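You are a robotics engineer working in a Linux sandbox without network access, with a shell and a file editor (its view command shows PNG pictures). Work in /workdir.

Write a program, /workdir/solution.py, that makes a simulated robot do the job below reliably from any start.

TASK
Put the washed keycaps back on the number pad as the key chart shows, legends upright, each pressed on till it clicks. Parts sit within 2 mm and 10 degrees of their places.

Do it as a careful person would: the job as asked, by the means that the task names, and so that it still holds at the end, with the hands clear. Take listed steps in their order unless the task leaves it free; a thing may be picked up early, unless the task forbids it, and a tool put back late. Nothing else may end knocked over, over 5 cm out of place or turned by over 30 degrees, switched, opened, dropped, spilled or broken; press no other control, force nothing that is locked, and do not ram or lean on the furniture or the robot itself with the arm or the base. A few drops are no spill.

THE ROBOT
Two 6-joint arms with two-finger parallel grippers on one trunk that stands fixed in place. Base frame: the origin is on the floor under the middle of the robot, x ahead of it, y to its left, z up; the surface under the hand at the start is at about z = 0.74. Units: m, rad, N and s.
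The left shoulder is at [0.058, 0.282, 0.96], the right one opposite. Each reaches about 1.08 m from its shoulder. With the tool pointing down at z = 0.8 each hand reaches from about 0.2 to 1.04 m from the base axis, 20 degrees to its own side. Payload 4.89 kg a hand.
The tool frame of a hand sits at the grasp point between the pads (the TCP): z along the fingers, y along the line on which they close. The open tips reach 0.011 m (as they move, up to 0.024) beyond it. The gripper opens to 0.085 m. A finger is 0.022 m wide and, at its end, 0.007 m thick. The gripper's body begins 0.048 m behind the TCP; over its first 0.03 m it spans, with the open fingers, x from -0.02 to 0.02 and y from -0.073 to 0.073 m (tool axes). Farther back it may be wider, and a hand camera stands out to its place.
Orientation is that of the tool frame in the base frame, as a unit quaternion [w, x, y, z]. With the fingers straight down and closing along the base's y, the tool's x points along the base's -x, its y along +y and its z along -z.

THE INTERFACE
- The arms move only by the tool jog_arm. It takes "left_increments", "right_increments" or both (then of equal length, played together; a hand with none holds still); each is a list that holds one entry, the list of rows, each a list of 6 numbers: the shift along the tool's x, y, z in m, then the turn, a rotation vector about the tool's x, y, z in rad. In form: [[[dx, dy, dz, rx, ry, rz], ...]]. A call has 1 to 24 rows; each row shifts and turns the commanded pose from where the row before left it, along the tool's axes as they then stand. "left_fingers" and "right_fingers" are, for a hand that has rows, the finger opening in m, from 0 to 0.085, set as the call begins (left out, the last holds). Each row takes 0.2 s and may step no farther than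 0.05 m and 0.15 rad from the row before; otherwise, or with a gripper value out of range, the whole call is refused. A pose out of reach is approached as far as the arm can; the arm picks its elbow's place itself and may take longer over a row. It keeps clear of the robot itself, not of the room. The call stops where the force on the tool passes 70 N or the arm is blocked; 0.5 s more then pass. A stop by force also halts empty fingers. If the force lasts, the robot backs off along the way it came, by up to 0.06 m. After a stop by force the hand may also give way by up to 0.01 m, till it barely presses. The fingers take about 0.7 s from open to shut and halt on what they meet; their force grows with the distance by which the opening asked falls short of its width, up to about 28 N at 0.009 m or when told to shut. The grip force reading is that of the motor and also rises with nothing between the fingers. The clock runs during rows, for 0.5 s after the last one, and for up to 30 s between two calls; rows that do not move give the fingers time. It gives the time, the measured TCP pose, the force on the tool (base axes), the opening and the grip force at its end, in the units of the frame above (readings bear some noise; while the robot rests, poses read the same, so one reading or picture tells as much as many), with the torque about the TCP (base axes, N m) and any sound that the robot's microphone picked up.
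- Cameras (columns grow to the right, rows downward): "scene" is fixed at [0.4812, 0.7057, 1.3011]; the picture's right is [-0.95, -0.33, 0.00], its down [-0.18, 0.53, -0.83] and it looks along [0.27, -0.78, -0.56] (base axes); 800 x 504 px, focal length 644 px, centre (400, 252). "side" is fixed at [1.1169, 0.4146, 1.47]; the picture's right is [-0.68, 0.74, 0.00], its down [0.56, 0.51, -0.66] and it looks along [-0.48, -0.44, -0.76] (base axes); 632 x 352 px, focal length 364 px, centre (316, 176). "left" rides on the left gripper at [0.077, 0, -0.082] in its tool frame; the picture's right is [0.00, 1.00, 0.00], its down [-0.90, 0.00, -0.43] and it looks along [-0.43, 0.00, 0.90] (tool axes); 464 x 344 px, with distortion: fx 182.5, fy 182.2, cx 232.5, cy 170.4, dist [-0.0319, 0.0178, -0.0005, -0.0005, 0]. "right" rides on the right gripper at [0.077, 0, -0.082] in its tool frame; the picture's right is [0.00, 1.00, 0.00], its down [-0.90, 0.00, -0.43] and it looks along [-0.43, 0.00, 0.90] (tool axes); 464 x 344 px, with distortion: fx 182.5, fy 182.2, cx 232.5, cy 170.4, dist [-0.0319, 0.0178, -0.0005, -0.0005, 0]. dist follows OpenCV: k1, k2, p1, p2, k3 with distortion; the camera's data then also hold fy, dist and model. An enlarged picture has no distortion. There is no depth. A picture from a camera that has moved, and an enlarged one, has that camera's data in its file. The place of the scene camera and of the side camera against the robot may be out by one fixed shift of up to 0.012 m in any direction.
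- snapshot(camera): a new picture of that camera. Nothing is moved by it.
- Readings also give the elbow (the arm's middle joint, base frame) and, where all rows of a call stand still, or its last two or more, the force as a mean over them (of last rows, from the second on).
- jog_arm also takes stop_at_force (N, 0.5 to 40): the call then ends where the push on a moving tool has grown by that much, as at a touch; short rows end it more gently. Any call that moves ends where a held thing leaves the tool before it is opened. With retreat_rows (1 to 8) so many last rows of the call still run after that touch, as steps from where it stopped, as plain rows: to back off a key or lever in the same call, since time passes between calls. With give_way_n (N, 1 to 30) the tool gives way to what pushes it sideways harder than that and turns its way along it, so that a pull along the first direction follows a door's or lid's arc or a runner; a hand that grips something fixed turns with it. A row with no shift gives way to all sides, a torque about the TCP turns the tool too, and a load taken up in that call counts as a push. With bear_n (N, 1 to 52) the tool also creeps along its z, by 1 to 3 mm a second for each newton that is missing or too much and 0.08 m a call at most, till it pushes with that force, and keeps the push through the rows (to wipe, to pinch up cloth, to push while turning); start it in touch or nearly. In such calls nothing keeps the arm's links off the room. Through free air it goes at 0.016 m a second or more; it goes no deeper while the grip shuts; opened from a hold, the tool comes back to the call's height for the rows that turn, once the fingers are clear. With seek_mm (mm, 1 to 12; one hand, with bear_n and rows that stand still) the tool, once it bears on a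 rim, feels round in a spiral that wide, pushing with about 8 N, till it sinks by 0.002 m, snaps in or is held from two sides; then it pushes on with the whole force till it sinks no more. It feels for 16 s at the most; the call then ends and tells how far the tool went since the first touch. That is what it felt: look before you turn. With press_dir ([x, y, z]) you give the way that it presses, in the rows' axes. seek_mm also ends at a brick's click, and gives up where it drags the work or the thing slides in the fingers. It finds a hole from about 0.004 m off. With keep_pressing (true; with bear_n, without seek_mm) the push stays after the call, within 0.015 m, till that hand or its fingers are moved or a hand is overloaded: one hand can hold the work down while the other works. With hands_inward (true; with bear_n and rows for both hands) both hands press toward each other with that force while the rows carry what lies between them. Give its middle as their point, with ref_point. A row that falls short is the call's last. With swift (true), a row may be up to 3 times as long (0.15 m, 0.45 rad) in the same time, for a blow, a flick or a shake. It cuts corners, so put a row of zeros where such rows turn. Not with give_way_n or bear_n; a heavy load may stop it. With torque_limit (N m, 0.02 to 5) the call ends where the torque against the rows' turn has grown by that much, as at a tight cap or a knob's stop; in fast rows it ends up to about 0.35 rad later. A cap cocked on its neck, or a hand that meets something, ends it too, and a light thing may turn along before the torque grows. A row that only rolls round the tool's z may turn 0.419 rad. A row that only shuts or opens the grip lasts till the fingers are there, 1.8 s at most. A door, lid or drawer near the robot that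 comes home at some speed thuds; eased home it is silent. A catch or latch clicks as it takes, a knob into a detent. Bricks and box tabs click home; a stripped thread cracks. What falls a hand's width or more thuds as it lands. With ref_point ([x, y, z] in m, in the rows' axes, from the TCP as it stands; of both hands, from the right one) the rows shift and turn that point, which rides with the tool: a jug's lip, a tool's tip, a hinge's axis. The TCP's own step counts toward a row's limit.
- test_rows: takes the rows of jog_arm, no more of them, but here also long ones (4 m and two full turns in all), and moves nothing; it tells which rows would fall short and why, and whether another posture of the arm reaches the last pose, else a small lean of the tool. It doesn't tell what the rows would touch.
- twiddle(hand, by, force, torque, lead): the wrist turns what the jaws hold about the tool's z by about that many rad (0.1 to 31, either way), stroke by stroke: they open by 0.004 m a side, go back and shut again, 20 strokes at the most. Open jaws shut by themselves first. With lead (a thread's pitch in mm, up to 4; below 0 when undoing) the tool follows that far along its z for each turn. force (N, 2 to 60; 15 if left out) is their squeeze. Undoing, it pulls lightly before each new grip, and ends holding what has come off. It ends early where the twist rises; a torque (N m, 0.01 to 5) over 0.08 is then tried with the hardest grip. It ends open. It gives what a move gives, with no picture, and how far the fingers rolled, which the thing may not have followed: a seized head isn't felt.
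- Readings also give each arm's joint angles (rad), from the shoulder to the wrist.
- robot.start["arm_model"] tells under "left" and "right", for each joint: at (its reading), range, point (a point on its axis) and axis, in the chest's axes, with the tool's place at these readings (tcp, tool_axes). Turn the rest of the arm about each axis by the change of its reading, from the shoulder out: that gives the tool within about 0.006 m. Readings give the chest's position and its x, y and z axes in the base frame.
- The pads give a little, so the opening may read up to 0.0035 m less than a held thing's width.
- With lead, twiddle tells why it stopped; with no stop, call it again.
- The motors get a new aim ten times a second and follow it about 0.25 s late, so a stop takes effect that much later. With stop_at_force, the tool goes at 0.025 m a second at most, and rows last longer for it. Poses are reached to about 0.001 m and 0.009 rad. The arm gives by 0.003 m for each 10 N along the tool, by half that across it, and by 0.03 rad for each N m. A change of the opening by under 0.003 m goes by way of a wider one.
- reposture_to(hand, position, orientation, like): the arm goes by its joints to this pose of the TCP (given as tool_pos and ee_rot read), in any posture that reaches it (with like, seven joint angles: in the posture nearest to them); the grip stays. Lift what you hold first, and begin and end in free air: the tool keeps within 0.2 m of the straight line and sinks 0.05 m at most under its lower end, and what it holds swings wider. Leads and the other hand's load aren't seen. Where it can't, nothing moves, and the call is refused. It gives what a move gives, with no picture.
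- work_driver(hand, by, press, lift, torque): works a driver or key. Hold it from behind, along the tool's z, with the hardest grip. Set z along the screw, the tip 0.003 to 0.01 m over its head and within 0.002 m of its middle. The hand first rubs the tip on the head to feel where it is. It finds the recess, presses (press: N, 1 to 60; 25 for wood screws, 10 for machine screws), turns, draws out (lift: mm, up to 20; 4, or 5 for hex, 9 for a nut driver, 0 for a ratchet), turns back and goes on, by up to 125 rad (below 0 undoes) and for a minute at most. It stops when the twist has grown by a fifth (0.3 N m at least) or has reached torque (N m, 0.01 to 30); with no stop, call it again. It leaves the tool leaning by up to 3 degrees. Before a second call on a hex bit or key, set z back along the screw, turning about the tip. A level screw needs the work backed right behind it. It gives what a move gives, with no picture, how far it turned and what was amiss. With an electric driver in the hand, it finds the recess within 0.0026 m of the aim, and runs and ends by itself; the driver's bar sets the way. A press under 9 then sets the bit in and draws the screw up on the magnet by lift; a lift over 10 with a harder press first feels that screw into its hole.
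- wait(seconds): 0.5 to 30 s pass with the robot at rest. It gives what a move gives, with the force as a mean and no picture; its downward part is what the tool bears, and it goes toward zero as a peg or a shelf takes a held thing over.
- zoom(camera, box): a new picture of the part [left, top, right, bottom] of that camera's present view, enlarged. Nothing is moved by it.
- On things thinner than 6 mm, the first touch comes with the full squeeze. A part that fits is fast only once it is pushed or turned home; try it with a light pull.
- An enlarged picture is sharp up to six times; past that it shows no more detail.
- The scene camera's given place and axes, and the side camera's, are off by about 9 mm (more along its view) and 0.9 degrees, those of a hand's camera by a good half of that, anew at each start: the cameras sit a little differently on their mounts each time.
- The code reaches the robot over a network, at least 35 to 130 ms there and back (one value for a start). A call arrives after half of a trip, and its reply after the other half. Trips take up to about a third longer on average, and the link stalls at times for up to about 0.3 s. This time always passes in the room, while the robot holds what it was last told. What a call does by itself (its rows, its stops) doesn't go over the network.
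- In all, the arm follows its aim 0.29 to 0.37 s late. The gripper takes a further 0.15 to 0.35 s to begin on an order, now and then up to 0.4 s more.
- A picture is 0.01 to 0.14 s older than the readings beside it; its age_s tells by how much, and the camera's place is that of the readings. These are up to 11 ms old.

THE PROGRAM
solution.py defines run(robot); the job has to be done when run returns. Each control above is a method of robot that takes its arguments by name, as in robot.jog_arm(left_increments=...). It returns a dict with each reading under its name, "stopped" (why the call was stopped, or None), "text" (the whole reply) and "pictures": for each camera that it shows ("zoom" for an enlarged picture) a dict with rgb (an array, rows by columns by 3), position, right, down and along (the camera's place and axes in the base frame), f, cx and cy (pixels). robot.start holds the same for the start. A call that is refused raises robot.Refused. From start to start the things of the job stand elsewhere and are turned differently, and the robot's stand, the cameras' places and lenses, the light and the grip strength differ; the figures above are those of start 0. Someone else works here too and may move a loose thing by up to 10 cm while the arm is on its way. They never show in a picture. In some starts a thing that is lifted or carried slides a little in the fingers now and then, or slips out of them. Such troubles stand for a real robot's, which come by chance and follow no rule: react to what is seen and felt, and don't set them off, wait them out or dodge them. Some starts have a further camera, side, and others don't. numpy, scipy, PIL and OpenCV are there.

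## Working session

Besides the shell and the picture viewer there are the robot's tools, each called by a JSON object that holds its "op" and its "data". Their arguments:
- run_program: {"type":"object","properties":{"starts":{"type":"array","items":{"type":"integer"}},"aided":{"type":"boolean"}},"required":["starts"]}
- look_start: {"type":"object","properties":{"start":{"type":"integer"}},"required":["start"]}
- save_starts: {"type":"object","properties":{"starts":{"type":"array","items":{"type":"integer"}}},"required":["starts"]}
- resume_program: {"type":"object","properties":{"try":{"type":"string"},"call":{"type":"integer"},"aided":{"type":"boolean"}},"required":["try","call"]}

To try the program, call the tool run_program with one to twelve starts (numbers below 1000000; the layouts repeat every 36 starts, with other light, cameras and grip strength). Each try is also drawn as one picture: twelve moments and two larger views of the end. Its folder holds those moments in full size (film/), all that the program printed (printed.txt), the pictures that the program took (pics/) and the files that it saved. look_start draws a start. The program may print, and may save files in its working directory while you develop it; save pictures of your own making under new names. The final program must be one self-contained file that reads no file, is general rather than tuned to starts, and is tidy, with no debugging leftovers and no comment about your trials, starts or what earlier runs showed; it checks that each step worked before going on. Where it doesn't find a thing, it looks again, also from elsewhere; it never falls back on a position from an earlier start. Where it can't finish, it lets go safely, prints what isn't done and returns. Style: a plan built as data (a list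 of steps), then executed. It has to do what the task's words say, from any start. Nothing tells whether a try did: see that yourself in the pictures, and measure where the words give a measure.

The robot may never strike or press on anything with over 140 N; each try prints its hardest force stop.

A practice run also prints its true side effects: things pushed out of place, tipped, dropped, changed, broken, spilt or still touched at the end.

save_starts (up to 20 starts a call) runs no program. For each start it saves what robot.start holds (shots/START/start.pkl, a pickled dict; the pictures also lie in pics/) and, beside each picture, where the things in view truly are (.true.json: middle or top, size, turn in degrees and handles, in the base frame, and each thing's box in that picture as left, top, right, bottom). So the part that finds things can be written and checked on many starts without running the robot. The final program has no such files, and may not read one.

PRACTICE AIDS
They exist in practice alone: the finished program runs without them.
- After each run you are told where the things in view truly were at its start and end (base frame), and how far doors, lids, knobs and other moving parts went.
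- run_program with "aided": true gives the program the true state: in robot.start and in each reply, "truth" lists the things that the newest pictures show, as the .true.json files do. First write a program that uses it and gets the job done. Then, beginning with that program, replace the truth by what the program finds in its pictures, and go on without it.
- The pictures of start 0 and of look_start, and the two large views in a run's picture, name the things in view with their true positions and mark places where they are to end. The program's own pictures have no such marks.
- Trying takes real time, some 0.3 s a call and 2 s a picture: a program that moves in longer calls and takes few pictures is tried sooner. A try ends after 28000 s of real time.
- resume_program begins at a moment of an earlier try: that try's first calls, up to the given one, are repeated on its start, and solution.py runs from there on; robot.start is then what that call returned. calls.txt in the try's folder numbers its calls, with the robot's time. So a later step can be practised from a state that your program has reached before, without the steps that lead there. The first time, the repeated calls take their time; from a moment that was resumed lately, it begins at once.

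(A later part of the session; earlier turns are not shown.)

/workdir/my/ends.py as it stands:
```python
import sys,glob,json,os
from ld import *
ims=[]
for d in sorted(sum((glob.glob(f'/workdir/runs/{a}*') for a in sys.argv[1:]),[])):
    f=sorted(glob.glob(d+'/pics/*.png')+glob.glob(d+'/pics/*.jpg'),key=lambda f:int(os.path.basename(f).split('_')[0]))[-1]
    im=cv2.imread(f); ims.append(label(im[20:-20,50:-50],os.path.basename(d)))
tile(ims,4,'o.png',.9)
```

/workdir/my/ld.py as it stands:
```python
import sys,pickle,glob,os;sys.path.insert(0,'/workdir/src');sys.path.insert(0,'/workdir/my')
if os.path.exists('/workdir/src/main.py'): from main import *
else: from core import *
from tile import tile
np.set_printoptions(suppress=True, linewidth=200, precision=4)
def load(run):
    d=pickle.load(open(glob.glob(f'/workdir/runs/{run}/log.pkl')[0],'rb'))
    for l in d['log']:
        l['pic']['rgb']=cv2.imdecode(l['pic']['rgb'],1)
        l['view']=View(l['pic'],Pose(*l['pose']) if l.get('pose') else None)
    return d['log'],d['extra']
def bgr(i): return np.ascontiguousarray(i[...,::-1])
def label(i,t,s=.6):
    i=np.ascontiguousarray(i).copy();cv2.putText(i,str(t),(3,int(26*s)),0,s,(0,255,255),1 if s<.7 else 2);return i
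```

View /workdir/my/o.png

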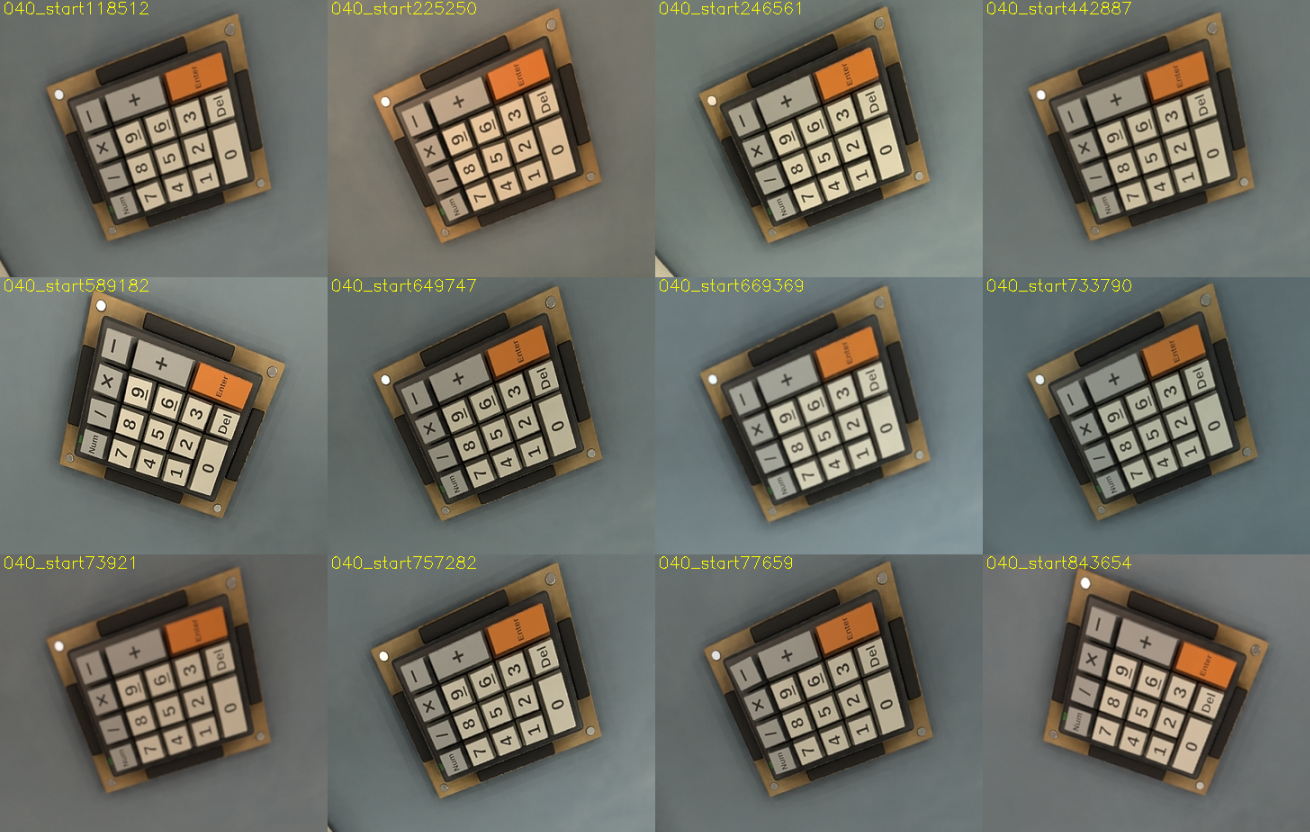

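{"op": "run_program", "data": {"starts": [806236,630829,508014,920459,374180,552833,694358,538168,430131,357217,296649,940700], "aided": false}}

```text
start 806236: the program ran to its end; ended at 884 s after 493 calls; force stops 0; side effects: none; picture: runs/041_start806236/film.png
truly, at the start (base frame, m): num lock keycap middle [0.894, -0.099, 0.746], turned -114.0 degrees; divide keycap middle [0.797, 0.252, 0.746], turned -40.0 degrees; times keycap middle [0.826, -0.129, 0.746], turned 25.0 degrees; minus keycap middle [0.909, 0.11, 0.746], turned -116.0 degrees; one keycap middle [0.811, -0.042, 0.746], turned -65.0 degrees; two keycap middle [0.925, 0.155, 0.746], turned -115.0 degrees; three keycap middle [0.871, -0.018, 0.746], turned 169.0 degrees; four keycap middle [0.764, 0.295, 0.746], turned -88.0 degrees; five keycap middle [0.72, 0.147, 0.746], turned 56.0 degrees; six keycap middle [0.66, 0.062, 0.746], turned -73.0 degrees; seven keycap middle [0.784, -0.127, 0.746], turned 146.0 degrees; eight keycap middle [0.74, 0.228, 0.746], turned -26.0 degrees; nine keycap middle [0.877, 0.163, 0.746], turned 131.0 degrees; plus keycap middle [0.684, 0.276, 0.746], turned -149.0 degrees; enter keycap middle [0.844, 0.203, 0.746], turned -96.0 degrees; zero keycap middle [0.724, 0.053, 0.746], turned 126.0 degrees
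truly, at the end (base frame, m): num lock keycap middle [0.858, 0.119, 0.771], turned -90.0 degrees; divide keycap middle [0.858, 0.1, 0.771], turned -89.0 degrees; times keycap middle [0.858, 0.08, 0.771], turned -90.0 degrees; minus keycap middle [0.858, 0.061, 0.771], turned -90.0 degrees; one keycap middle [0.801, 0.119, 0.771], turned -90.0 degrees; two keycap middle [0.801, 0.099, 0.771], turned -90.0 degrees; three keycap middle [0.801, 0.08, 0.771], turned -90.0 degrees; four keycap middle [0.82, 0.119, 0.771], turned -90.0 degrees; five keycap middle [0.82, 0.099, 0.771], turned -90.0 degrees; six keycap middle [0.82, 0.08, 0.771], turned -90.0 degrees; seven keycap middle [0.839, 0.119, 0.771], turned -91.0 degrees; eight keycap middle [0.839, 0.1, 0.771], turned -90.0 degrees; nine keycap middle [0.839, 0.08, 0.771], turned -90.0 degrees; plus keycap middle [0.83, 0.061, 0.771], turned -91.0 degrees; enter keycap middle [0.792, 0.061, 0.771], turned -89.0 degrees; zero keycap middle [0.782, 0.109, 0.771], turned -90.0 degrees
put_on_stem 0 did not work: stopped in row 8 (left hand): the held thing left the tool; the commanded pose is now the measured one
put_on_stem + did not work: stopped in row 11 (left hand): the held thing left the tool; the commanded pose is now the measured one
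put_on_stem Enter did not work: the cap has moved in the fingers
put_on_stem Enter did not work: stopped in row 9 (left hand): the held thing left the tool; the commanded pose is now the measured one
All keycaps are clicked on.

start 630829: the program ran to its end; ended at 836 s after 438 calls; force stops 0; side effects: none; picture: runs/041_start630829/film.png
truly, at the start (base frame, m): num lock keycap middle [0.752, -0.023, 0.746], turned -153.0 degrees; divide keycap middle [0.924, 0.017, 0.746], turned -56.0 degrees; times keycap middle [0.746, -0.074, 0.746], turned 158.0 degrees; minus keycap middle [0.956, 0.189, 0.746], turned -144.0 degrees; one keycap middle [0.797, -0.051, 0.746], turned -50.0 degrees; two keycap middle [0.756, 0.205, 0.746], turned 161.0 degrees; three keycap middle [0.706, 0.058, 0.746], turned 136.0 degrees; four keycap middle [0.654, -0.06, 0.746], turned 48.0 degrees; five keycap middle [0.721, 0.017, 0.746], turned -9.0 degrees; six keycap middle [0.734, 0.144, 0.746], turned 128.0 degrees; seven keycap middle [0.667, 0.047, 0.746], turned 91.0 degrees; eight keycap middle [0.637, -0.008, 0.746], turned 115.0 degrees; nine keycap middle [0.931, -0.058, 0.746], turned 53.0 degrees; plus keycap middle [0.856, -0.077, 0.746], turned -105.0 degrees; enter keycap middle [0.856, 0.172, 0.746], turned 152.0 degrees; zero keycap middle [0.868, -0.002, 0.746], turned -150.0 degrees
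truly, at the end (base frame, m): num lock keycap middle [0.859, 0.118, 0.771], turned -90.0 degrees; divide keycap middle [0.859, 0.099, 0.771], turned -90.0 degrees; times keycap middle [0.859, 0.08, 0.771], turned -96.0 degrees; minus keycap middle [0.858, 0.061, 0.771], turned -90.0 degrees; one keycap middle [0.801, 0.119, 0.771], turned -91.0 degrees; two keycap middle [0.801, 0.099, 0.771], turned -90.0 degrees; three keycap middle [0.801, 0.08, 0.771], turned -91.0 degrees; four keycap middle [0.821, 0.118, 0.771], turned -90.0 degrees; five keycap middle [0.82, 0.099, 0.771], turned -89.0 degrees; six keycap middle [0.82, 0.08, 0.771], turned -91.0 degrees; seven keycap middle [0.84, 0.118, 0.771], turned -91.0 degrees; eight keycap middle [0.84, 0.099, 0.771], turned -90.0 degrees; nine keycap middle [0.839, 0.08, 0.771], turned -91.0 degrees; plus keycap middle [0.83, 0.061, 0.771], turned -90.0 degrees; enter keycap middle [0.792, 0.061, 0.771], turned -89.0 degrees; zero keycap middle [0.782, 0.109, 0.771], turned -90.0 degrees
take x did not work: the fingers did not get the cap
All keycaps are clicked on.

start 508014: the program ran to its end; ended at 882 s after 472 calls; force stops 0; side effects: none; picture: runs/041_start508014/film.png
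truly, at the start (base frame, m): num lock keycap middle [0.631, -0.091, 0.746], turned 83.0 degrees; divide keycap middle [0.7, 0.141, 0.746], turned -125.0 degrees; times keycap middle [0.868, -0.066, 0.746], turned -64.0 degrees; minus keycap middle [0.754, -0.05, 0.746], turned 100.0 degrees; one keycap middle [0.836, -0.028, 0.746], turned 180.0 degrees; two keycap middle [0.907, 0.189, 0.746], turned -132.0 degrees; three keycap middle [0.708, 0.034, 0.746], turned 62.0 degrees; four keycap middle [0.904, 0.131, 0.746], turned 13.0 degrees; five keycap middle [0.731, -0.178, 0.746], turned 34.0 degrees; six keycap middle [0.651, -0.029, 0.746], turned 38.0 degrees; seven keycap middle [0.707, 0.082, 0.746], turned -1.0 degrees; eight keycap middle [0.814, -0.127, 0.746], turned 6.0 degrees; nine keycap middle [0.619, 0.13, 0.746], turned -108.0 degrees; plus keycap middle [0.695, -0.084, 0.746], turned -140.0 degrees; enter keycap middle [0.707, 0.216, 0.746], turned -30.0 degrees; zero keycap middle [0.945, 0.058, 0.746], turned -41.0 degrees
truly, at the end (base frame, m): num lock keycap middle [0.859, 0.068, 0.771], turned -90.0 degrees; divide keycap middle [0.859, 0.049, 0.771], turned -90.0 degrees; times keycap middle [0.859, 0.03, 0.771], turned -90.0 degrees; minus keycap middle [0.859, 0.011, 0.771], turned -90.0 degrees; one keycap middle [0.801, 0.069, 0.771], turned -88.0 degrees; two keycap middle [0.801, 0.05, 0.771], turned -90.0 degrees; three keycap middle [0.801, 0.03, 0.771], turned -96.0 degrees; four keycap middle [0.821, 0.069, 0.771], turned -90.0 degrees; five keycap middle [0.82, 0.049, 0.771], turned -90.0 degrees; six keycap middle [0.82, 0.03, 0.771], turned -90.0 degrees; seven keycap middle [0.84, 0.069, 0.771], turned -89.0 degrees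; eight keycap middle [0.84, 0.049, 0.771], turned -91.0 degrees; nine keycap middle [0.839, 0.03, 0.771], turned -89.0 degrees; plus keycap middle [0.83, 0.011, 0.771], turned -90.0 degrees; enter keycap middle [0.792, 0.011, 0.771], turned -90.0 degrees; zero keycap middle [0.782, 0.059, 0.771], turned -90.0 degrees
put_on_stem 7 did not work: stopped in row 11 (left hand): the held thing left the tool; the commanded pose is now the measured one
put_on_stem 7 did not work: stopped in row 9 (left hand): the held thing left the tool; the commanded pose is now the measured one
put_on_stem Enter did not work: stopped in row 16 (right hand): the held thing left the tool; the commanded pose is now the measured one
All keycaps are clicked on.

start 920459: the program ran to its end; ended at 784 s after 434 calls; force stops 0; side effects: none; picture: runs/041_start920459/film.png
truly, at the start (base frame, m): num lock keycap middle [0.902, -0.113, 0.746], turned 169.0 degrees; divide keycap middle [0.818, 0.22, 0.746], turned -178.0 degrees; times keycap middle [0.845, 0.111, 0.746], turned 11.0 degrees; minus keycap middle [0.694, 0.074, 0.746], turned -147.0 degrees; one keycap middle [0.912, 0.132, 0.746], turned 24.0 degrees; two keycap middle [0.747, -0.06, 0.746], turned 70.0 degrees; three keycap middle [0.862, 0.155, 0.746], turned -30.0 degrees; four keycap middle [0.99, -0.01, 0.746], turned -100.0 degrees; five keycap middle [0.739, 0.056, 0.746], turned 82.0 degrees; six keycap middle [0.801, -0.052, 0.746], turned -20.0 degrees; seven keycap middle [0.844, -0.128, 0.746], turned -154.0 degrees; eight keycap middle [0.789, -0.188, 0.746], turned 106.0 degrees; nine keycap middle [0.922, -0.253, 0.746], turned 163.0 degrees; plus keycap middle [0.979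, 0.079, 0.746], turned 81.0 degrees; enter keycap middle [0.746, 0.153, 0.746], turned 144.0 degrees; zero keycap middle [0.684, 0.148, 0.746], turned 150.0 degrees
truly, at the end (base frame, m): num lock keycap middle [0.909, 0.069, 0.771], turned -90.0 degrees; divide keycap middle [0.909, 0.05, 0.771], turned -90.0 degrees; times keycap middle [0.909, 0.03, 0.771], turned -90.0 degrees; minus keycap middle [0.909, 0.011, 0.771], turned -90.0 degrees; one keycap middle [0.851, 0.069, 0.771], turned -89.0 degrees; two keycap middle [0.851, 0.05, 0.771], turned -90.0 degrees; three keycap middle [0.851, 0.03, 0.771], turned -91.0 degrees; four keycap middle [0.87, 0.069, 0.771], turned -91.0 degrees; five keycap middle [0.87, 0.05, 0.771], turned -91.0 degrees; six keycap middle [0.87, 0.03, 0.771], turned -91.0 degrees; seven keycap middle [0.89, 0.069, 0.771], turned -89.0 degrees; eight keycap middle [0.89, 0.05, 0.771], turned -89.0 degrees; nine keycap middle [0.89, 0.03, 0.771], turned -90.0 degrees; plus keycap middle [0.88, 0.011, 0.771], turned -91.0 degrees; enter keycap middle [0.842, 0.011, 0.771], turned -89.0 degrees; zero keycap middle [0.832, 0.059, 0.771], turned -90.0 degrees
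make_ready Num did not work: the fingers did not get the cap
All keycaps are clicked on.

start 374180: the program ran to its end; ended at 907 s after 480 calls; force stops 0; side effects: none; picture: runs/041_start374180/film.png
truly, at the start (base frame, m): num lock keycap middle [0.926, -0.113, 0.746], turned -137.0 degrees; divide keycap middle [0.824, 0.175, 0.746], turned 16.0 degrees; times keycap middle [0.757, -0.051, 0.746], turned 54.0 degrees; minus keycap middle [0.789, -0.109, 0.746], turned 9.0 degrees; one keycap middle [0.924, 0.269, 0.746], turned 165.0 degrees; two keycap middle [0.94, -0.032, 0.746], turned 138.0 degrees; three keycap middle [0.72, 0.151, 0.746], turned -17.0 degrees; four keycap middle [0.677, 0.126, 0.746], turned 118.0 degrees; five keycap middle [0.774, 0.007, 0.746], turned -132.0 degrees; six keycap middle [0.68, 0.058, 0.746], turned 2.0 degrees; seven keycap middle [0.714, -0.05, 0.746], turned -142.0 degrees; eight keycap middle [0.783, 0.308, 0.746], turned 134.0 degrees; nine keycap middle [1.004, 0.151, 0.746], turned 106.0 degrees; plus keycap middle [0.741, 0.252, 0.746], turned -103.0 degrees; enter keycap middle [1.004, 0.215, 0.746], turned 23.0 degrees; zero keycap middle [0.89, 0.182, 0.746], turned 152.0 degrees
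truly, at the end (base frame, m): num lock keycap middle [0.909, 0.118, 0.771], turned -91.0 degrees; divide keycap middle [0.909, 0.099, 0.771], turned -91.0 degrees; times keycap middle [0.909, 0.08, 0.771], turned -90.0 degrees; minus keycap middle [0.909, 0.061, 0.771], turned -91.0 degrees; one keycap middle [0.851, 0.118, 0.771], turned -92.0 degrees; two keycap middle [0.851, 0.099, 0.771], turned -87.0 degrees; three keycap middle [0.851, 0.08, 0.771], turned -88.0 degrees; four keycap middle [0.871, 0.118, 0.771], turned -92.0 degrees; five keycap middle [0.87, 0.099, 0.771], turned -91.0 degrees; six keycap middle [0.87, 0.08, 0.771], turned -90.0 degrees; seven keycap middle [0.89, 0.118, 0.771], turned -90.0 degrees; eight keycap middle [0.89, 0.099, 0.771], turned -89.0 degrees; nine keycap middle [0.89, 0.08, 0.771], turned -90.0 degrees; plus keycap middle [0.88, 0.061, 0.771], turned -90.0 degrees; enter keycap middle [0.842, 0.061, 0.771], turned -90.0 degrees; zero keycap middle [0.832, 0.109, 0.771], turned -91.0 degrees
All keycaps are clicked on.

start 552833: the program ran to its end; ended at 822 s after 451 calls; force stops 0; side effects: none; picture: runs/041_start552833/film.png
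truly, at the start (base frame, m): num lock keycap middle [0.781, -0.235, 0.746], turned -106.0 degrees; divide keycap middle [0.655, 0.045, 0.746], turned -37.0 degrees; times keycap middle [0.883, -0.032, 0.746], turned -118.0 degrees; minus keycap middle [0.726, -0.053, 0.746], turned -53.0 degrees; one keycap middle [0.63, 0.111, 0.746], turned -1.0 degrees; two keycap middle [0.851, -0.086, 0.746], turned -161.0 degrees; three keycap middle [0.937, 0.063, 0.746], turned -28.0 degrees; four keycap middle [0.833, -0.13, 0.746], turned -151.0 degrees; five keycap middle [0.684, 0.125, 0.746], turned 110.0 degrees; six keycap middle [0.913, 0.188, 0.746], turned -99.0 degrees; seven keycap middle [0.712, 0.26, 0.746], turned -146.0 degrees; eight keycap middle [0.808, -0.067, 0.746], turned 25.0 degrees; nine keycap middle [0.875, -0.161, 0.746], turned 151.0 degrees; plus keycap middle [0.804, 0.152, 0.746], turned 13.0 degrees; enter keycap middle [0.803, -0.187, 0.746], turned 11.0 degrees; zero keycap middle [0.695, -0.202, 0.746], turned -147.0 degrees
truly, at the end (base frame, m): num lock keycap middle [0.858, 0.069, 0.771], turned -84.0 degrees; divide keycap middle [0.858, 0.05, 0.771], turned -91.0 degrees; times keycap middle [0.858, 0.03, 0.771], turned -89.0 degrees; minus keycap middle [0.858, 0.011, 0.771], turned -91.0 degrees; one keycap middle [0.801, 0.069, 0.771], turned -90.0 degrees; two keycap middle [0.801, 0.05, 0.771], turned -89.0 degrees; three keycap middle [0.801, 0.03, 0.771], turned -90.0 degrees; four keycap middle [0.82, 0.069, 0.771], turned -89.0 degrees; five keycap middle [0.82, 0.05, 0.771], turned -88.0 degrees; six keycap middle [0.82, 0.03, 0.771], turned -89.0 degrees; seven keycap middle [0.839, 0.069, 0.771], turned -88.0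 degrees; eight keycap middle [0.839, 0.05, 0.771], turned -91.0 degrees; nine keycap middle [0.839, 0.03, 0.771], turned -91.0 degrees; plus keycap middle [0.83, 0.011, 0.771], turned -90.0 degrees; enter keycap middle [0.792, 0.011, 0.771], turned -90.0 degrees; zero keycap middle [0.782, 0.059, 0.771], turned -90.0 degrees
take - did not work: the fingers did not get the cap
put_on_stem 9 did not work: the cap has moved in the fingers
All keycaps are clicked on.

start 694358: the program ran to its end; ended at 833 s after 439 calls; force stops 0; side effects: none; picture: runs/041_start694358/film.png
truly, at the start (base frame, m): num lock keycap middle [0.846, -0.001, 0.746], turned 138.0 degrees; divide keycap middle [0.934, 0.048, 0.746], turned -34.0 degrees; times keycap middle [0.836, -0.113, 0.746], turned 158.0 degrees; minus keycap middle [0.736, 0.057, 0.746], turned 82.0 degrees; one keycap middle [0.798, -0.003, 0.746], turned -141.0 degrees; two keycap middle [0.647, -0.002, 0.746], turned -35.0 degrees; three keycap middle [0.943, 0.112, 0.746], turned 130.0 degrees; four keycap middle [0.698, 0.2, 0.746], turned -177.0 degrees; five keycap middle [0.941, -0.138, 0.746], turned -154.0 degrees; six keycap middle [0.621, 0.214, 0.746], turned 10.0 degrees; seven keycap middle [0.728, -0.141, 0.746], turned -76.0 degrees; eight keycap middle [0.834, -0.182, 0.746], turned 52.0 degrees; nine keycap middle [0.875, -0.063, 0.746], turned -15.0 degrees; plus keycap middle [0.78, 0.2, 0.746], turned -88.0 degrees; enter keycap middle [0.853, 0.22, 0.746], turned 165.0 degrees; zero keycap middle [0.766, 0.305, 0.746], turned 101.0 degrees
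truly, at the end (base frame, m): num lock keycap middle [0.858, 0.118, 0.771], turned -90.0 degrees; divide keycap middle [0.858, 0.099, 0.771], turned -90.0 degrees; times keycap middle [0.858, 0.08, 0.771], turned -90.0 degrees; minus keycap middle [0.858, 0.061, 0.771], turned -92.0 degrees; one keycap middle [0.801, 0.118, 0.771], turned -90.0 degrees; two keycap middle [0.801, 0.099, 0.771], turned -89.0 degrees; three keycap middle [0.801, 0.08, 0.771], turned -90.0 degrees; four keycap middle [0.82, 0.118, 0.771], turned -89.0 degrees; five keycap middle [0.82, 0.099, 0.771], turned -90.0 degrees; six keycap middle [0.82, 0.08, 0.771], turned -90.0 degrees; seven keycap middle [0.839, 0.118, 0.771], turned -90.0 degrees; eight keycap middle [0.839, 0.099, 0.771], turned -91.0 degrees; nine keycap middle [0.839, 0.08, 0.771], turned -90.0 degrees; plus keycap middle [0.83, 0.061, 0.771], turned -89.0 degrees; enter keycap middle [0.792, 0.061, 0.771], turned -91.0 degrees; zero keycap middle [0.782, 0.109, 0.771], turned -91.0 degrees
check_way_up / did not work: the way up of the cap could not be told where it stood
All keycaps are clicked on.

start 538168: the program ran to its end; ended at 916 s after 498 calls; force stops 0; side effects: none; picture: runs/041_start538168/film.png
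truly, at the start (base frame, m): num lock keycap middle [0.766, -0.033, 0.746], turned 164.0 degrees; divide keycap middle [0.689, 0.304, 0.746], turned 128.0 degrees; times keycap middle [0.89, 0.002, 0.746], turned -162.0 degrees; minus keycap middle [0.843, 0.012, 0.746], turned 140.0 degrees; one keycap middle [0.822, 0.305, 0.746], turned 17.0 degrees; two keycap middle [0.748, 0.082, 0.746], turned -160.0 degrees; three keycap middle [0.672, 0.171, 0.746], turned -103.0 degrees; four keycap middle [0.795, 0.19, 0.746], turned 12.0 degrees; five keycap middle [0.984, 0.054, 0.746], turned -58.0 degrees; six keycap middle [0.831, -0.058, 0.746], turned 163.0 degrees; seven keycap middle [0.927, 0.195, 0.746], turned 175.0 degrees; eight keycap middle [0.837, 0.191, 0.746], turned -12.0 degrees; nine keycap middle [0.845, -0.186, 0.746], turned 30.0 degrees; plus keycap middle [0.883, 0.213, 0.746], turned 157.0 degrees; enter keycap middle [0.962, 0.313, 0.746], turned -10.0 degrees; zero keycap middle [0.721, 0.193, 0.746], turned -13.0 degrees
truly, at the end (base frame, m): num lock keycap middle [0.909, 0.118, 0.771], turned -89.0 degrees; divide keycap middle [0.909, 0.099, 0.771], turned -86.0 degrees; times keycap middle [0.909, 0.08, 0.771], turned -91.0 degrees; minus keycap middle [0.909, 0.061, 0.771], turned -89.0 degrees; one keycap middle [0.851, 0.118, 0.771], turned -90.0 degrees; two keycap middle [0.851, 0.099, 0.771], turned -90.0 degrees; three keycap middle [0.851, 0.08, 0.771], turned -91.0 degrees; four keycap middle [0.87, 0.118, 0.771], turned -91.0 degrees; five keycap middle [0.87, 0.099, 0.771], turned -90.0 degrees; six keycap middle [0.87, 0.08, 0.771], turned -91.0 degrees; seven keycap middle [0.89, 0.118, 0.771], turned -90.0 degrees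; eight keycap middle [0.89, 0.099, 0.771], turned -93.0 degrees; nine keycap middle [0.89, 0.08, 0.771], turned -90.0 degrees; plus keycap middle [0.88, 0.061, 0.771], turned -89.0 degrees; enter keycap middle [0.842, 0.061, 0.771], turned -89.0 degrees; zero keycap middle [0.832, 0.109, 0.771], turned -90.0 degrees
take Num did not work: the fingers did not get the cap
put_on_stem / did not work: stopped in row 8 (left hand): the held thing left the tool; the commanded pose is now the measured one
put_on_stem 4 did not work: stopped in row 14 (left hand): the held thing left the tool; the commanded pose is now the measured one
put_on_stem 4 did not work: stopped in row 9 (left hand): the held thing left the tool; the commanded pose is now the measured one
All keycaps are clicked on.

start 430131: the program ran to its end; ended at 790 s after 429 calls; force stops 0; side effects: none; picture: runs/041_start430131/film.png
truly, at the start (base frame, m): num lock keycap middle [0.533, 0.372, 0.746], turned -109.0 degrees; divide keycap middle [0.559, 0.579, 0.746], turned -156.0 degrees; times keycap middle [0.59, 0.401, 0.746], turned 95.0 degrees; minus keycap middle [0.661, 0.42, 0.746], turned 166.0 degrees; one keycap middle [0.552, 0.424, 0.746], turned 158.0 degrees; two keycap middle [0.684, 0.488, 0.746], turned 24.0 degrees; three keycap middle [0.456, 0.47, 0.746], turned -44.0 degrees; four keycap middle [0.682, 0.316, 0.746], turned 18.0 degrees; five keycap middle [0.786, 0.382, 0.746], turned -4.0 degrees; six keycap middle [0.417, 0.619, 0.746], turned 10.0 degrees; seven keycap middle [0.666, 0.629, 0.746], turned -110.0 degrees; eight keycap middle [0.627, 0.371, 0.746], turned 41.0 degrees; nine keycap middle [0.691, 0.363, 0.746], turned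 171.0 degrees; plus keycap middle [0.73, 0.454, 0.746], turned 106.0 degrees; enter keycap middle [0.421, 0.499, 0.746], turned 110.0 degrees; zero keycap middle [0.49, 0.539, 0.746], turned 175.0 degrees
truly, at the end (base frame, m): num lock keycap middle [0.63, 0.585, 0.771], turned -44.0 degrees; divide keycap middle [0.643, 0.571, 0.771], turned -45.0 degrees; times keycap middle [0.657, 0.558, 0.771], turned -45.0 degrees; minus keycap middle [0.67, 0.544, 0.771], turned -46.0 degrees; one keycap middle [0.589, 0.544, 0.771], turned -44.0 degrees; two keycap middle [0.603, 0.531, 0.771], turned -44.0 degrees; three keycap middle [0.616, 0.517, 0.771], turned -47.0 degrees; four keycap middle [0.603, 0.558, 0.771], turned -45.0 degrees; five keycap middle [0.616, 0.544, 0.771], turned -46.0 degrees; six keycap middle [0.63, 0.531, 0.771], turned -45.0 degrees; seven keycap middle [0.616, 0.571, 0.771], turned -42.0 degrees; eight keycap middle [0.63, 0.558, 0.771], turned -45.0 degrees; nine keycap middle [0.643, 0.544, 0.771], turned -44.0 degrees; plus keycap middle [0.65, 0.524, 0.771], turned -45.0 degrees; enter keycap middle [0.623, 0.497, 0.771], turned -48.0 degrees; zero keycap middle [0.582, 0.524, 0.771], turned -44.0 degrees
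put_on_stem x did not work: stopped in row 24 (left hand): the held thing left the tool; the commanded pose is now the measured one
All keycaps are clicked on.

start 357217: the program ran to its end; ended at 846 s after 449 calls; force stops 0; side effects: none; picture: runs/041_start357217/film.png
truly, at the start (base frame, m): num lock keycap middle [0.725, -0.06, 0.746], turned -179.0 degrees; divide keycap middle [0.759, 0.271, 0.746], turned -118.0 degrees; times keycap middle [0.777, -0.153, 0.746], turned -135.0 degrees; minus keycap middle [0.813, 0.232, 0.746], turned 34.0 degrees; one keycap middle [0.617, 0.193, 0.746], turned -118.0 degrees; two keycap middle [0.698, 0.057, 0.746], turned -66.0 degrees; three keycap middle [0.708, 0.309, 0.746], turned -140.0 degrees; four keycap middle [0.736, -0.002, 0.746], turned -70.0 degrees; five keycap middle [0.682, 0.197, 0.746], turned 138.0 degrees; six keycap middle [0.859, 0.253, 0.746], turned -100.0 degrees; seven keycap middle [0.765, -0.194, 0.746], turned -82.0 degrees; eight keycap middle [0.638, -0.075, 0.746], turned -65.0 degrees; nine keycap middle [0.782, -0.084, 0.746], turned -91.0 degrees; plus keycap middle [0.668, 0.124, 0.746], turned 49.0 degrees; enter keycap middle [0.863, -0.013, 0.746], turned 51.0 degrees; zero keycap middle [0.866, -0.082, 0.746], turned 135.0 degrees
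truly, at the end (base frame, m): num lock keycap middle [0.859, 0.119, 0.771], turned -90.0 degrees; divide keycap middle [0.859, 0.099, 0.771], turned -91.0 degrees; times keycap middle [0.859, 0.08, 0.771], turned -90.0 degrees; minus keycap middle [0.859, 0.061, 0.771], turned -90.0 degrees; one keycap middle [0.801, 0.119, 0.771], turned -90.0 degrees; two keycap middle [0.801, 0.099, 0.771], turned -91.0 degrees; three keycap middle [0.801, 0.08, 0.771], turned -89.0 degrees; four keycap middle [0.82, 0.119, 0.771], turned -91.0 degrees; five keycap middle [0.82, 0.099, 0.771], turned -91.0 degrees; six keycap middle [0.82, 0.08, 0.771], turned -90.0 degrees; seven keycap middle [0.84, 0.119, 0.771], turned -91.0 degrees; eight keycap middle [0.84, 0.099, 0.771], turned -90.0 degrees; nine keycap middle [0.84, 0.08, 0.771], turned -90.0 degrees; plus keycap middle [0.83, 0.061, 0.771], turned -90.0 degrees; enter keycap middle [0.792, 0.061, 0.771], turned -90.0 degrees; zero keycap middle [0.782, 0.109, 0.771], turned -91.0 degrees
take 7 did not work: the fingers did not get the cap
put_on_stem 5 did not work: stopped in row 8 (left hand): the held thing left the tool; the commanded pose is now the measured one
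put_on_stem 5 did not work: stopped in row 24 (left hand): the held thing left the tool; the commanded pose is now the measured one
All keycaps are clicked on.

start 296649: the program ran to its end; ended at 769 s after 421 calls; force stops 0; side effects: none; picture: runs/041_start296649/film.png
truly, at the start (base frame, m): num lock keycap middle [0.684, 0.044, 0.746], turned -74.0 degrees; divide keycap middle [0.823, 0.116, 0.746], turned -108.0 degrees; times keycap middle [0.732, 0.002, 0.746], turned -138.0 degrees; minus keycap middle [0.774, 0.259, 0.746], turned 90.0 degrees; one keycap middle [0.915, 0.014, 0.746], turned 144.0 degrees; two keycap middle [0.821, -0.122, 0.746], turned 53.0 degrees; three keycap middle [0.696, 0.291, 0.746], turned 9.0 degrees; four keycap middle [0.72, 0.184, 0.746], turned 52.0 degrees; five keycap middle [0.839, -0.167, 0.746], turned 137.0 degrees; six keycap middle [0.701, 0.094, 0.746], turned -173.0 degrees; seven keycap middle [0.852, 0.211, 0.746], turned 59.0 degrees; eight keycap middle [0.892, 0.19, 0.746], turned -151.0 degrees; nine keycap middle [0.679, -0.165, 0.746], turned -112.0 degrees; plus keycap middle [0.624, -0.079, 0.746], turned 44.0 degrees; enter keycap middle [0.665, 0.176, 0.746], turned 28.0 degrees; zero keycap middle [0.706, -0.103, 0.746], turned -2.0 degrees
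truly, at the end (base frame, m): num lock keycap middle [0.859, 0.068, 0.771], turned -90.0 degrees; divide keycap middle [0.859, 0.049, 0.771], turned -90.0 degrees; times keycap middle [0.859, 0.03, 0.771], turned -93.0 degrees; minus keycap middle [0.859, 0.011, 0.771], turned -90.0 degrees; one keycap middle [0.801, 0.069, 0.771], turned -91.0 degrees; two keycap middle [0.801, 0.049, 0.771], turned -89.0 degrees; three keycap middle [0.801, 0.03, 0.771], turned -90.0 degrees; four keycap middle [0.821, 0.068, 0.771], turned -90.0 degrees; five keycap middle [0.82, 0.049, 0.771], turned -91.0 degrees; six keycap middle [0.82, 0.03, 0.771], turned -89.0 degrees; seven keycap middle [0.84, 0.068, 0.771], turned -90.0 degrees; eight keycap middle [0.84, 0.049, 0.771], turned -90.0 degrees; nine keycap middle [0.839, 0.03, 0.771], turned -89.0 degrees; plus keycap middle [0.83, 0.011, 0.771], turned -90.0 degrees; enter keycap middle [0.792, 0.011, 0.771], turned -90.0 degrees; zero keycap middle [0.782, 0.059, 0.771], turned -90.0 degrees
put_on_stem 0 did not work: stopped in row 11 (right hand): the held thing left the tool; the commanded pose is now the measured one
All keycaps are clicked on.

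start 940700: the program ran to its end; ended at 741 s after 407 calls; force stops 0; side effects: none; picture: runs/041_start940700/film.png
truly, at the start (base frame, m): num lock keycap middle [0.8, -0.089, 0.746], turned 98.0 degrees; divide keycap middle [0.763, 0.186, 0.746], turned 31.0 degrees; times keycap middle [0.729, -0.008, 0.746], turned 123.0 degrees; minus keycap middle [0.93, -0.141, 0.746], turned -121.0 degrees; one keycap middle [0.65, 0.226, 0.746], turned 145.0 degrees; two keycap middle [0.723, 0.048, 0.746], turned 158.0 degrees; three keycap middle [0.824, 0.234, 0.746], turned 34.0 degrees; four keycap middle [0.901, 0.16, 0.746], turned -91.0 degrees; five keycap middle [0.868, -0.113, 0.746], turned -60.0 degrees; six keycap middle [0.741, 0.127, 0.746], turned 65.0 degrees; seven keycap middle [0.643, -0.018, 0.746], turned 18.0 degrees; eight keycap middle [0.71, 0.164, 0.746], turned 176.0 degrees; nine keycap middle [0.826, -0.232, 0.746], turned 110.0 degrees; plus keycap middle [0.913, 0.072, 0.746], turned 132.0 degrees; enter keycap middle [0.688, -0.08, 0.746], turned -98.0 degrees; zero keycap middle [0.811, 0.152, 0.746], turned 53.0 degrees
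truly, at the end (base frame, m): num lock keycap middle [0.858, 0.069, 0.771], turned -90.0 degrees; divide keycap middle [0.858, 0.05, 0.771], turned -92.0 degrees; times keycap middle [0.858, 0.031, 0.771], turned -88.0 degrees; minus keycap middle [0.858, 0.011, 0.771], turned -91.0 degrees; one keycap middle [0.801, 0.069, 0.771], turned -90.0 degrees; two keycap middle [0.801, 0.05, 0.771], turned -90.0 degrees; three keycap middle [0.801, 0.03, 0.771], turned -90.0 degrees; four keycap middle [0.82, 0.069, 0.771], turned -89.0 degrees; five keycap middle [0.82, 0.05, 0.771], turned -89.0 degrees; six keycap middle [0.82, 0.03, 0.771], turned -90.0 degrees; seven keycap middle [0.839, 0.069, 0.771], turned -91.0 degrees; eight keycap middle [0.839, 0.05, 0.771], turned -89.0 degrees; nine keycap middle [0.839, 0.031, 0.771], turned -88.0 degrees; plus keycap middle [0.83, 0.011, 0.771], turned -90.0 degrees; enter keycap middle [0.792, 0.011, 0.771], turned -90.0 degrees; zero keycap middle [0.782, 0.059, 0.771], turned -90.0 degrees
All keycaps are clicked on.
```

```bash
cd /workdir/my; python3 ends.py 041; cd ..; for r in 040 041; do echo "== $r"; for k in "held thing left" "moved in the fingers" "did not get the cap" "way up"; do echo "$k: $(cat runs/${r}_start*/printed.txt | grep -c "$k") in $(grep -l "$k" runs/${r}_start*/printed.txt | wc -l) tries"; done; cat runs/${r}_start*/printed.txt | grep -v -e "held thing left" -e "moved in the fingers" -e "did not get the cap" -e "way up" | sort | uniq -c; done; md5sum solution.py; grep -n -E "open\(|imwrite|imread|np\.load|np\.save|pickle|truth" solution.py
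```

```text
== 040
held thing left: 13 in 4 tries
moved in the fingers: 1 in 1 tries
did not get the cap: 5 in 5 tries
way up: 0 in 0 tries
     12 All keycaps are clicked on.
      1 take 2 did not work: the cap is no longer as it was seen
== 041
held thing left: 13 in 6 tries
moved in the fingers: 2 in 2 tries
did not get the cap: 5 in 5 tries
way up: 1 in 1 tries
     12 All keycaps are clicked on.
c05762a787de4c823e30e44b3ba066d5  solution.py
```

View /workdir/my/o.png

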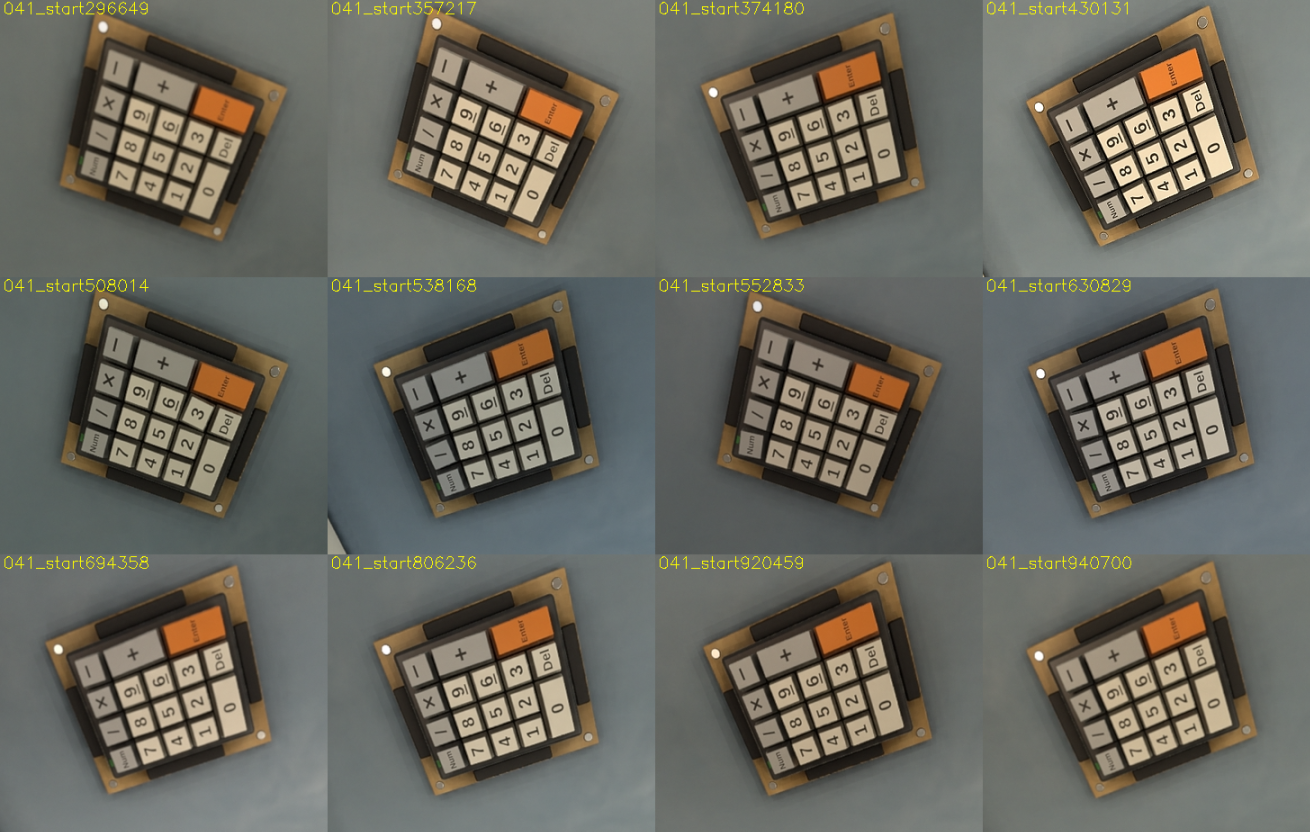

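```bash
cd /workdir; for d in runs/023_start*; do echo "$d: $(grep -i -E "All keycaps|not done|Not " $d/printed.txt | tail -1 | cut -c1-200)"; done; ls runs/023_start* | head -12; python3 -m py_compile solution.py && echo ok
```

```text
runs/023_start14: All keycaps are clicked on.
runs/023_start15: All keycaps are clicked on.
runs/023_start16: All keycaps are clicked on.
runs/023_start17: All keycaps are clicked on.
runs/023_start18: All keycaps are clicked on.
runs/023_start19: Not done, these caps are not clicked on: 1
runs/023_start20: All keycaps are clicked on.
runs/023_start21: All keycaps are clicked on.
runs/023_start22: All keycaps are clicked on.
runs/023_start23: All keycaps are clicked on.
runs/023_start24: All keycaps are clicked on.
runs/023_start25: All keycaps are clicked on.
runs/023_start14:
calls.txt
film
film.png
pics
printed.txt
solution.py

runs/023_start15:
calls.txt
film
film.png
ok
```

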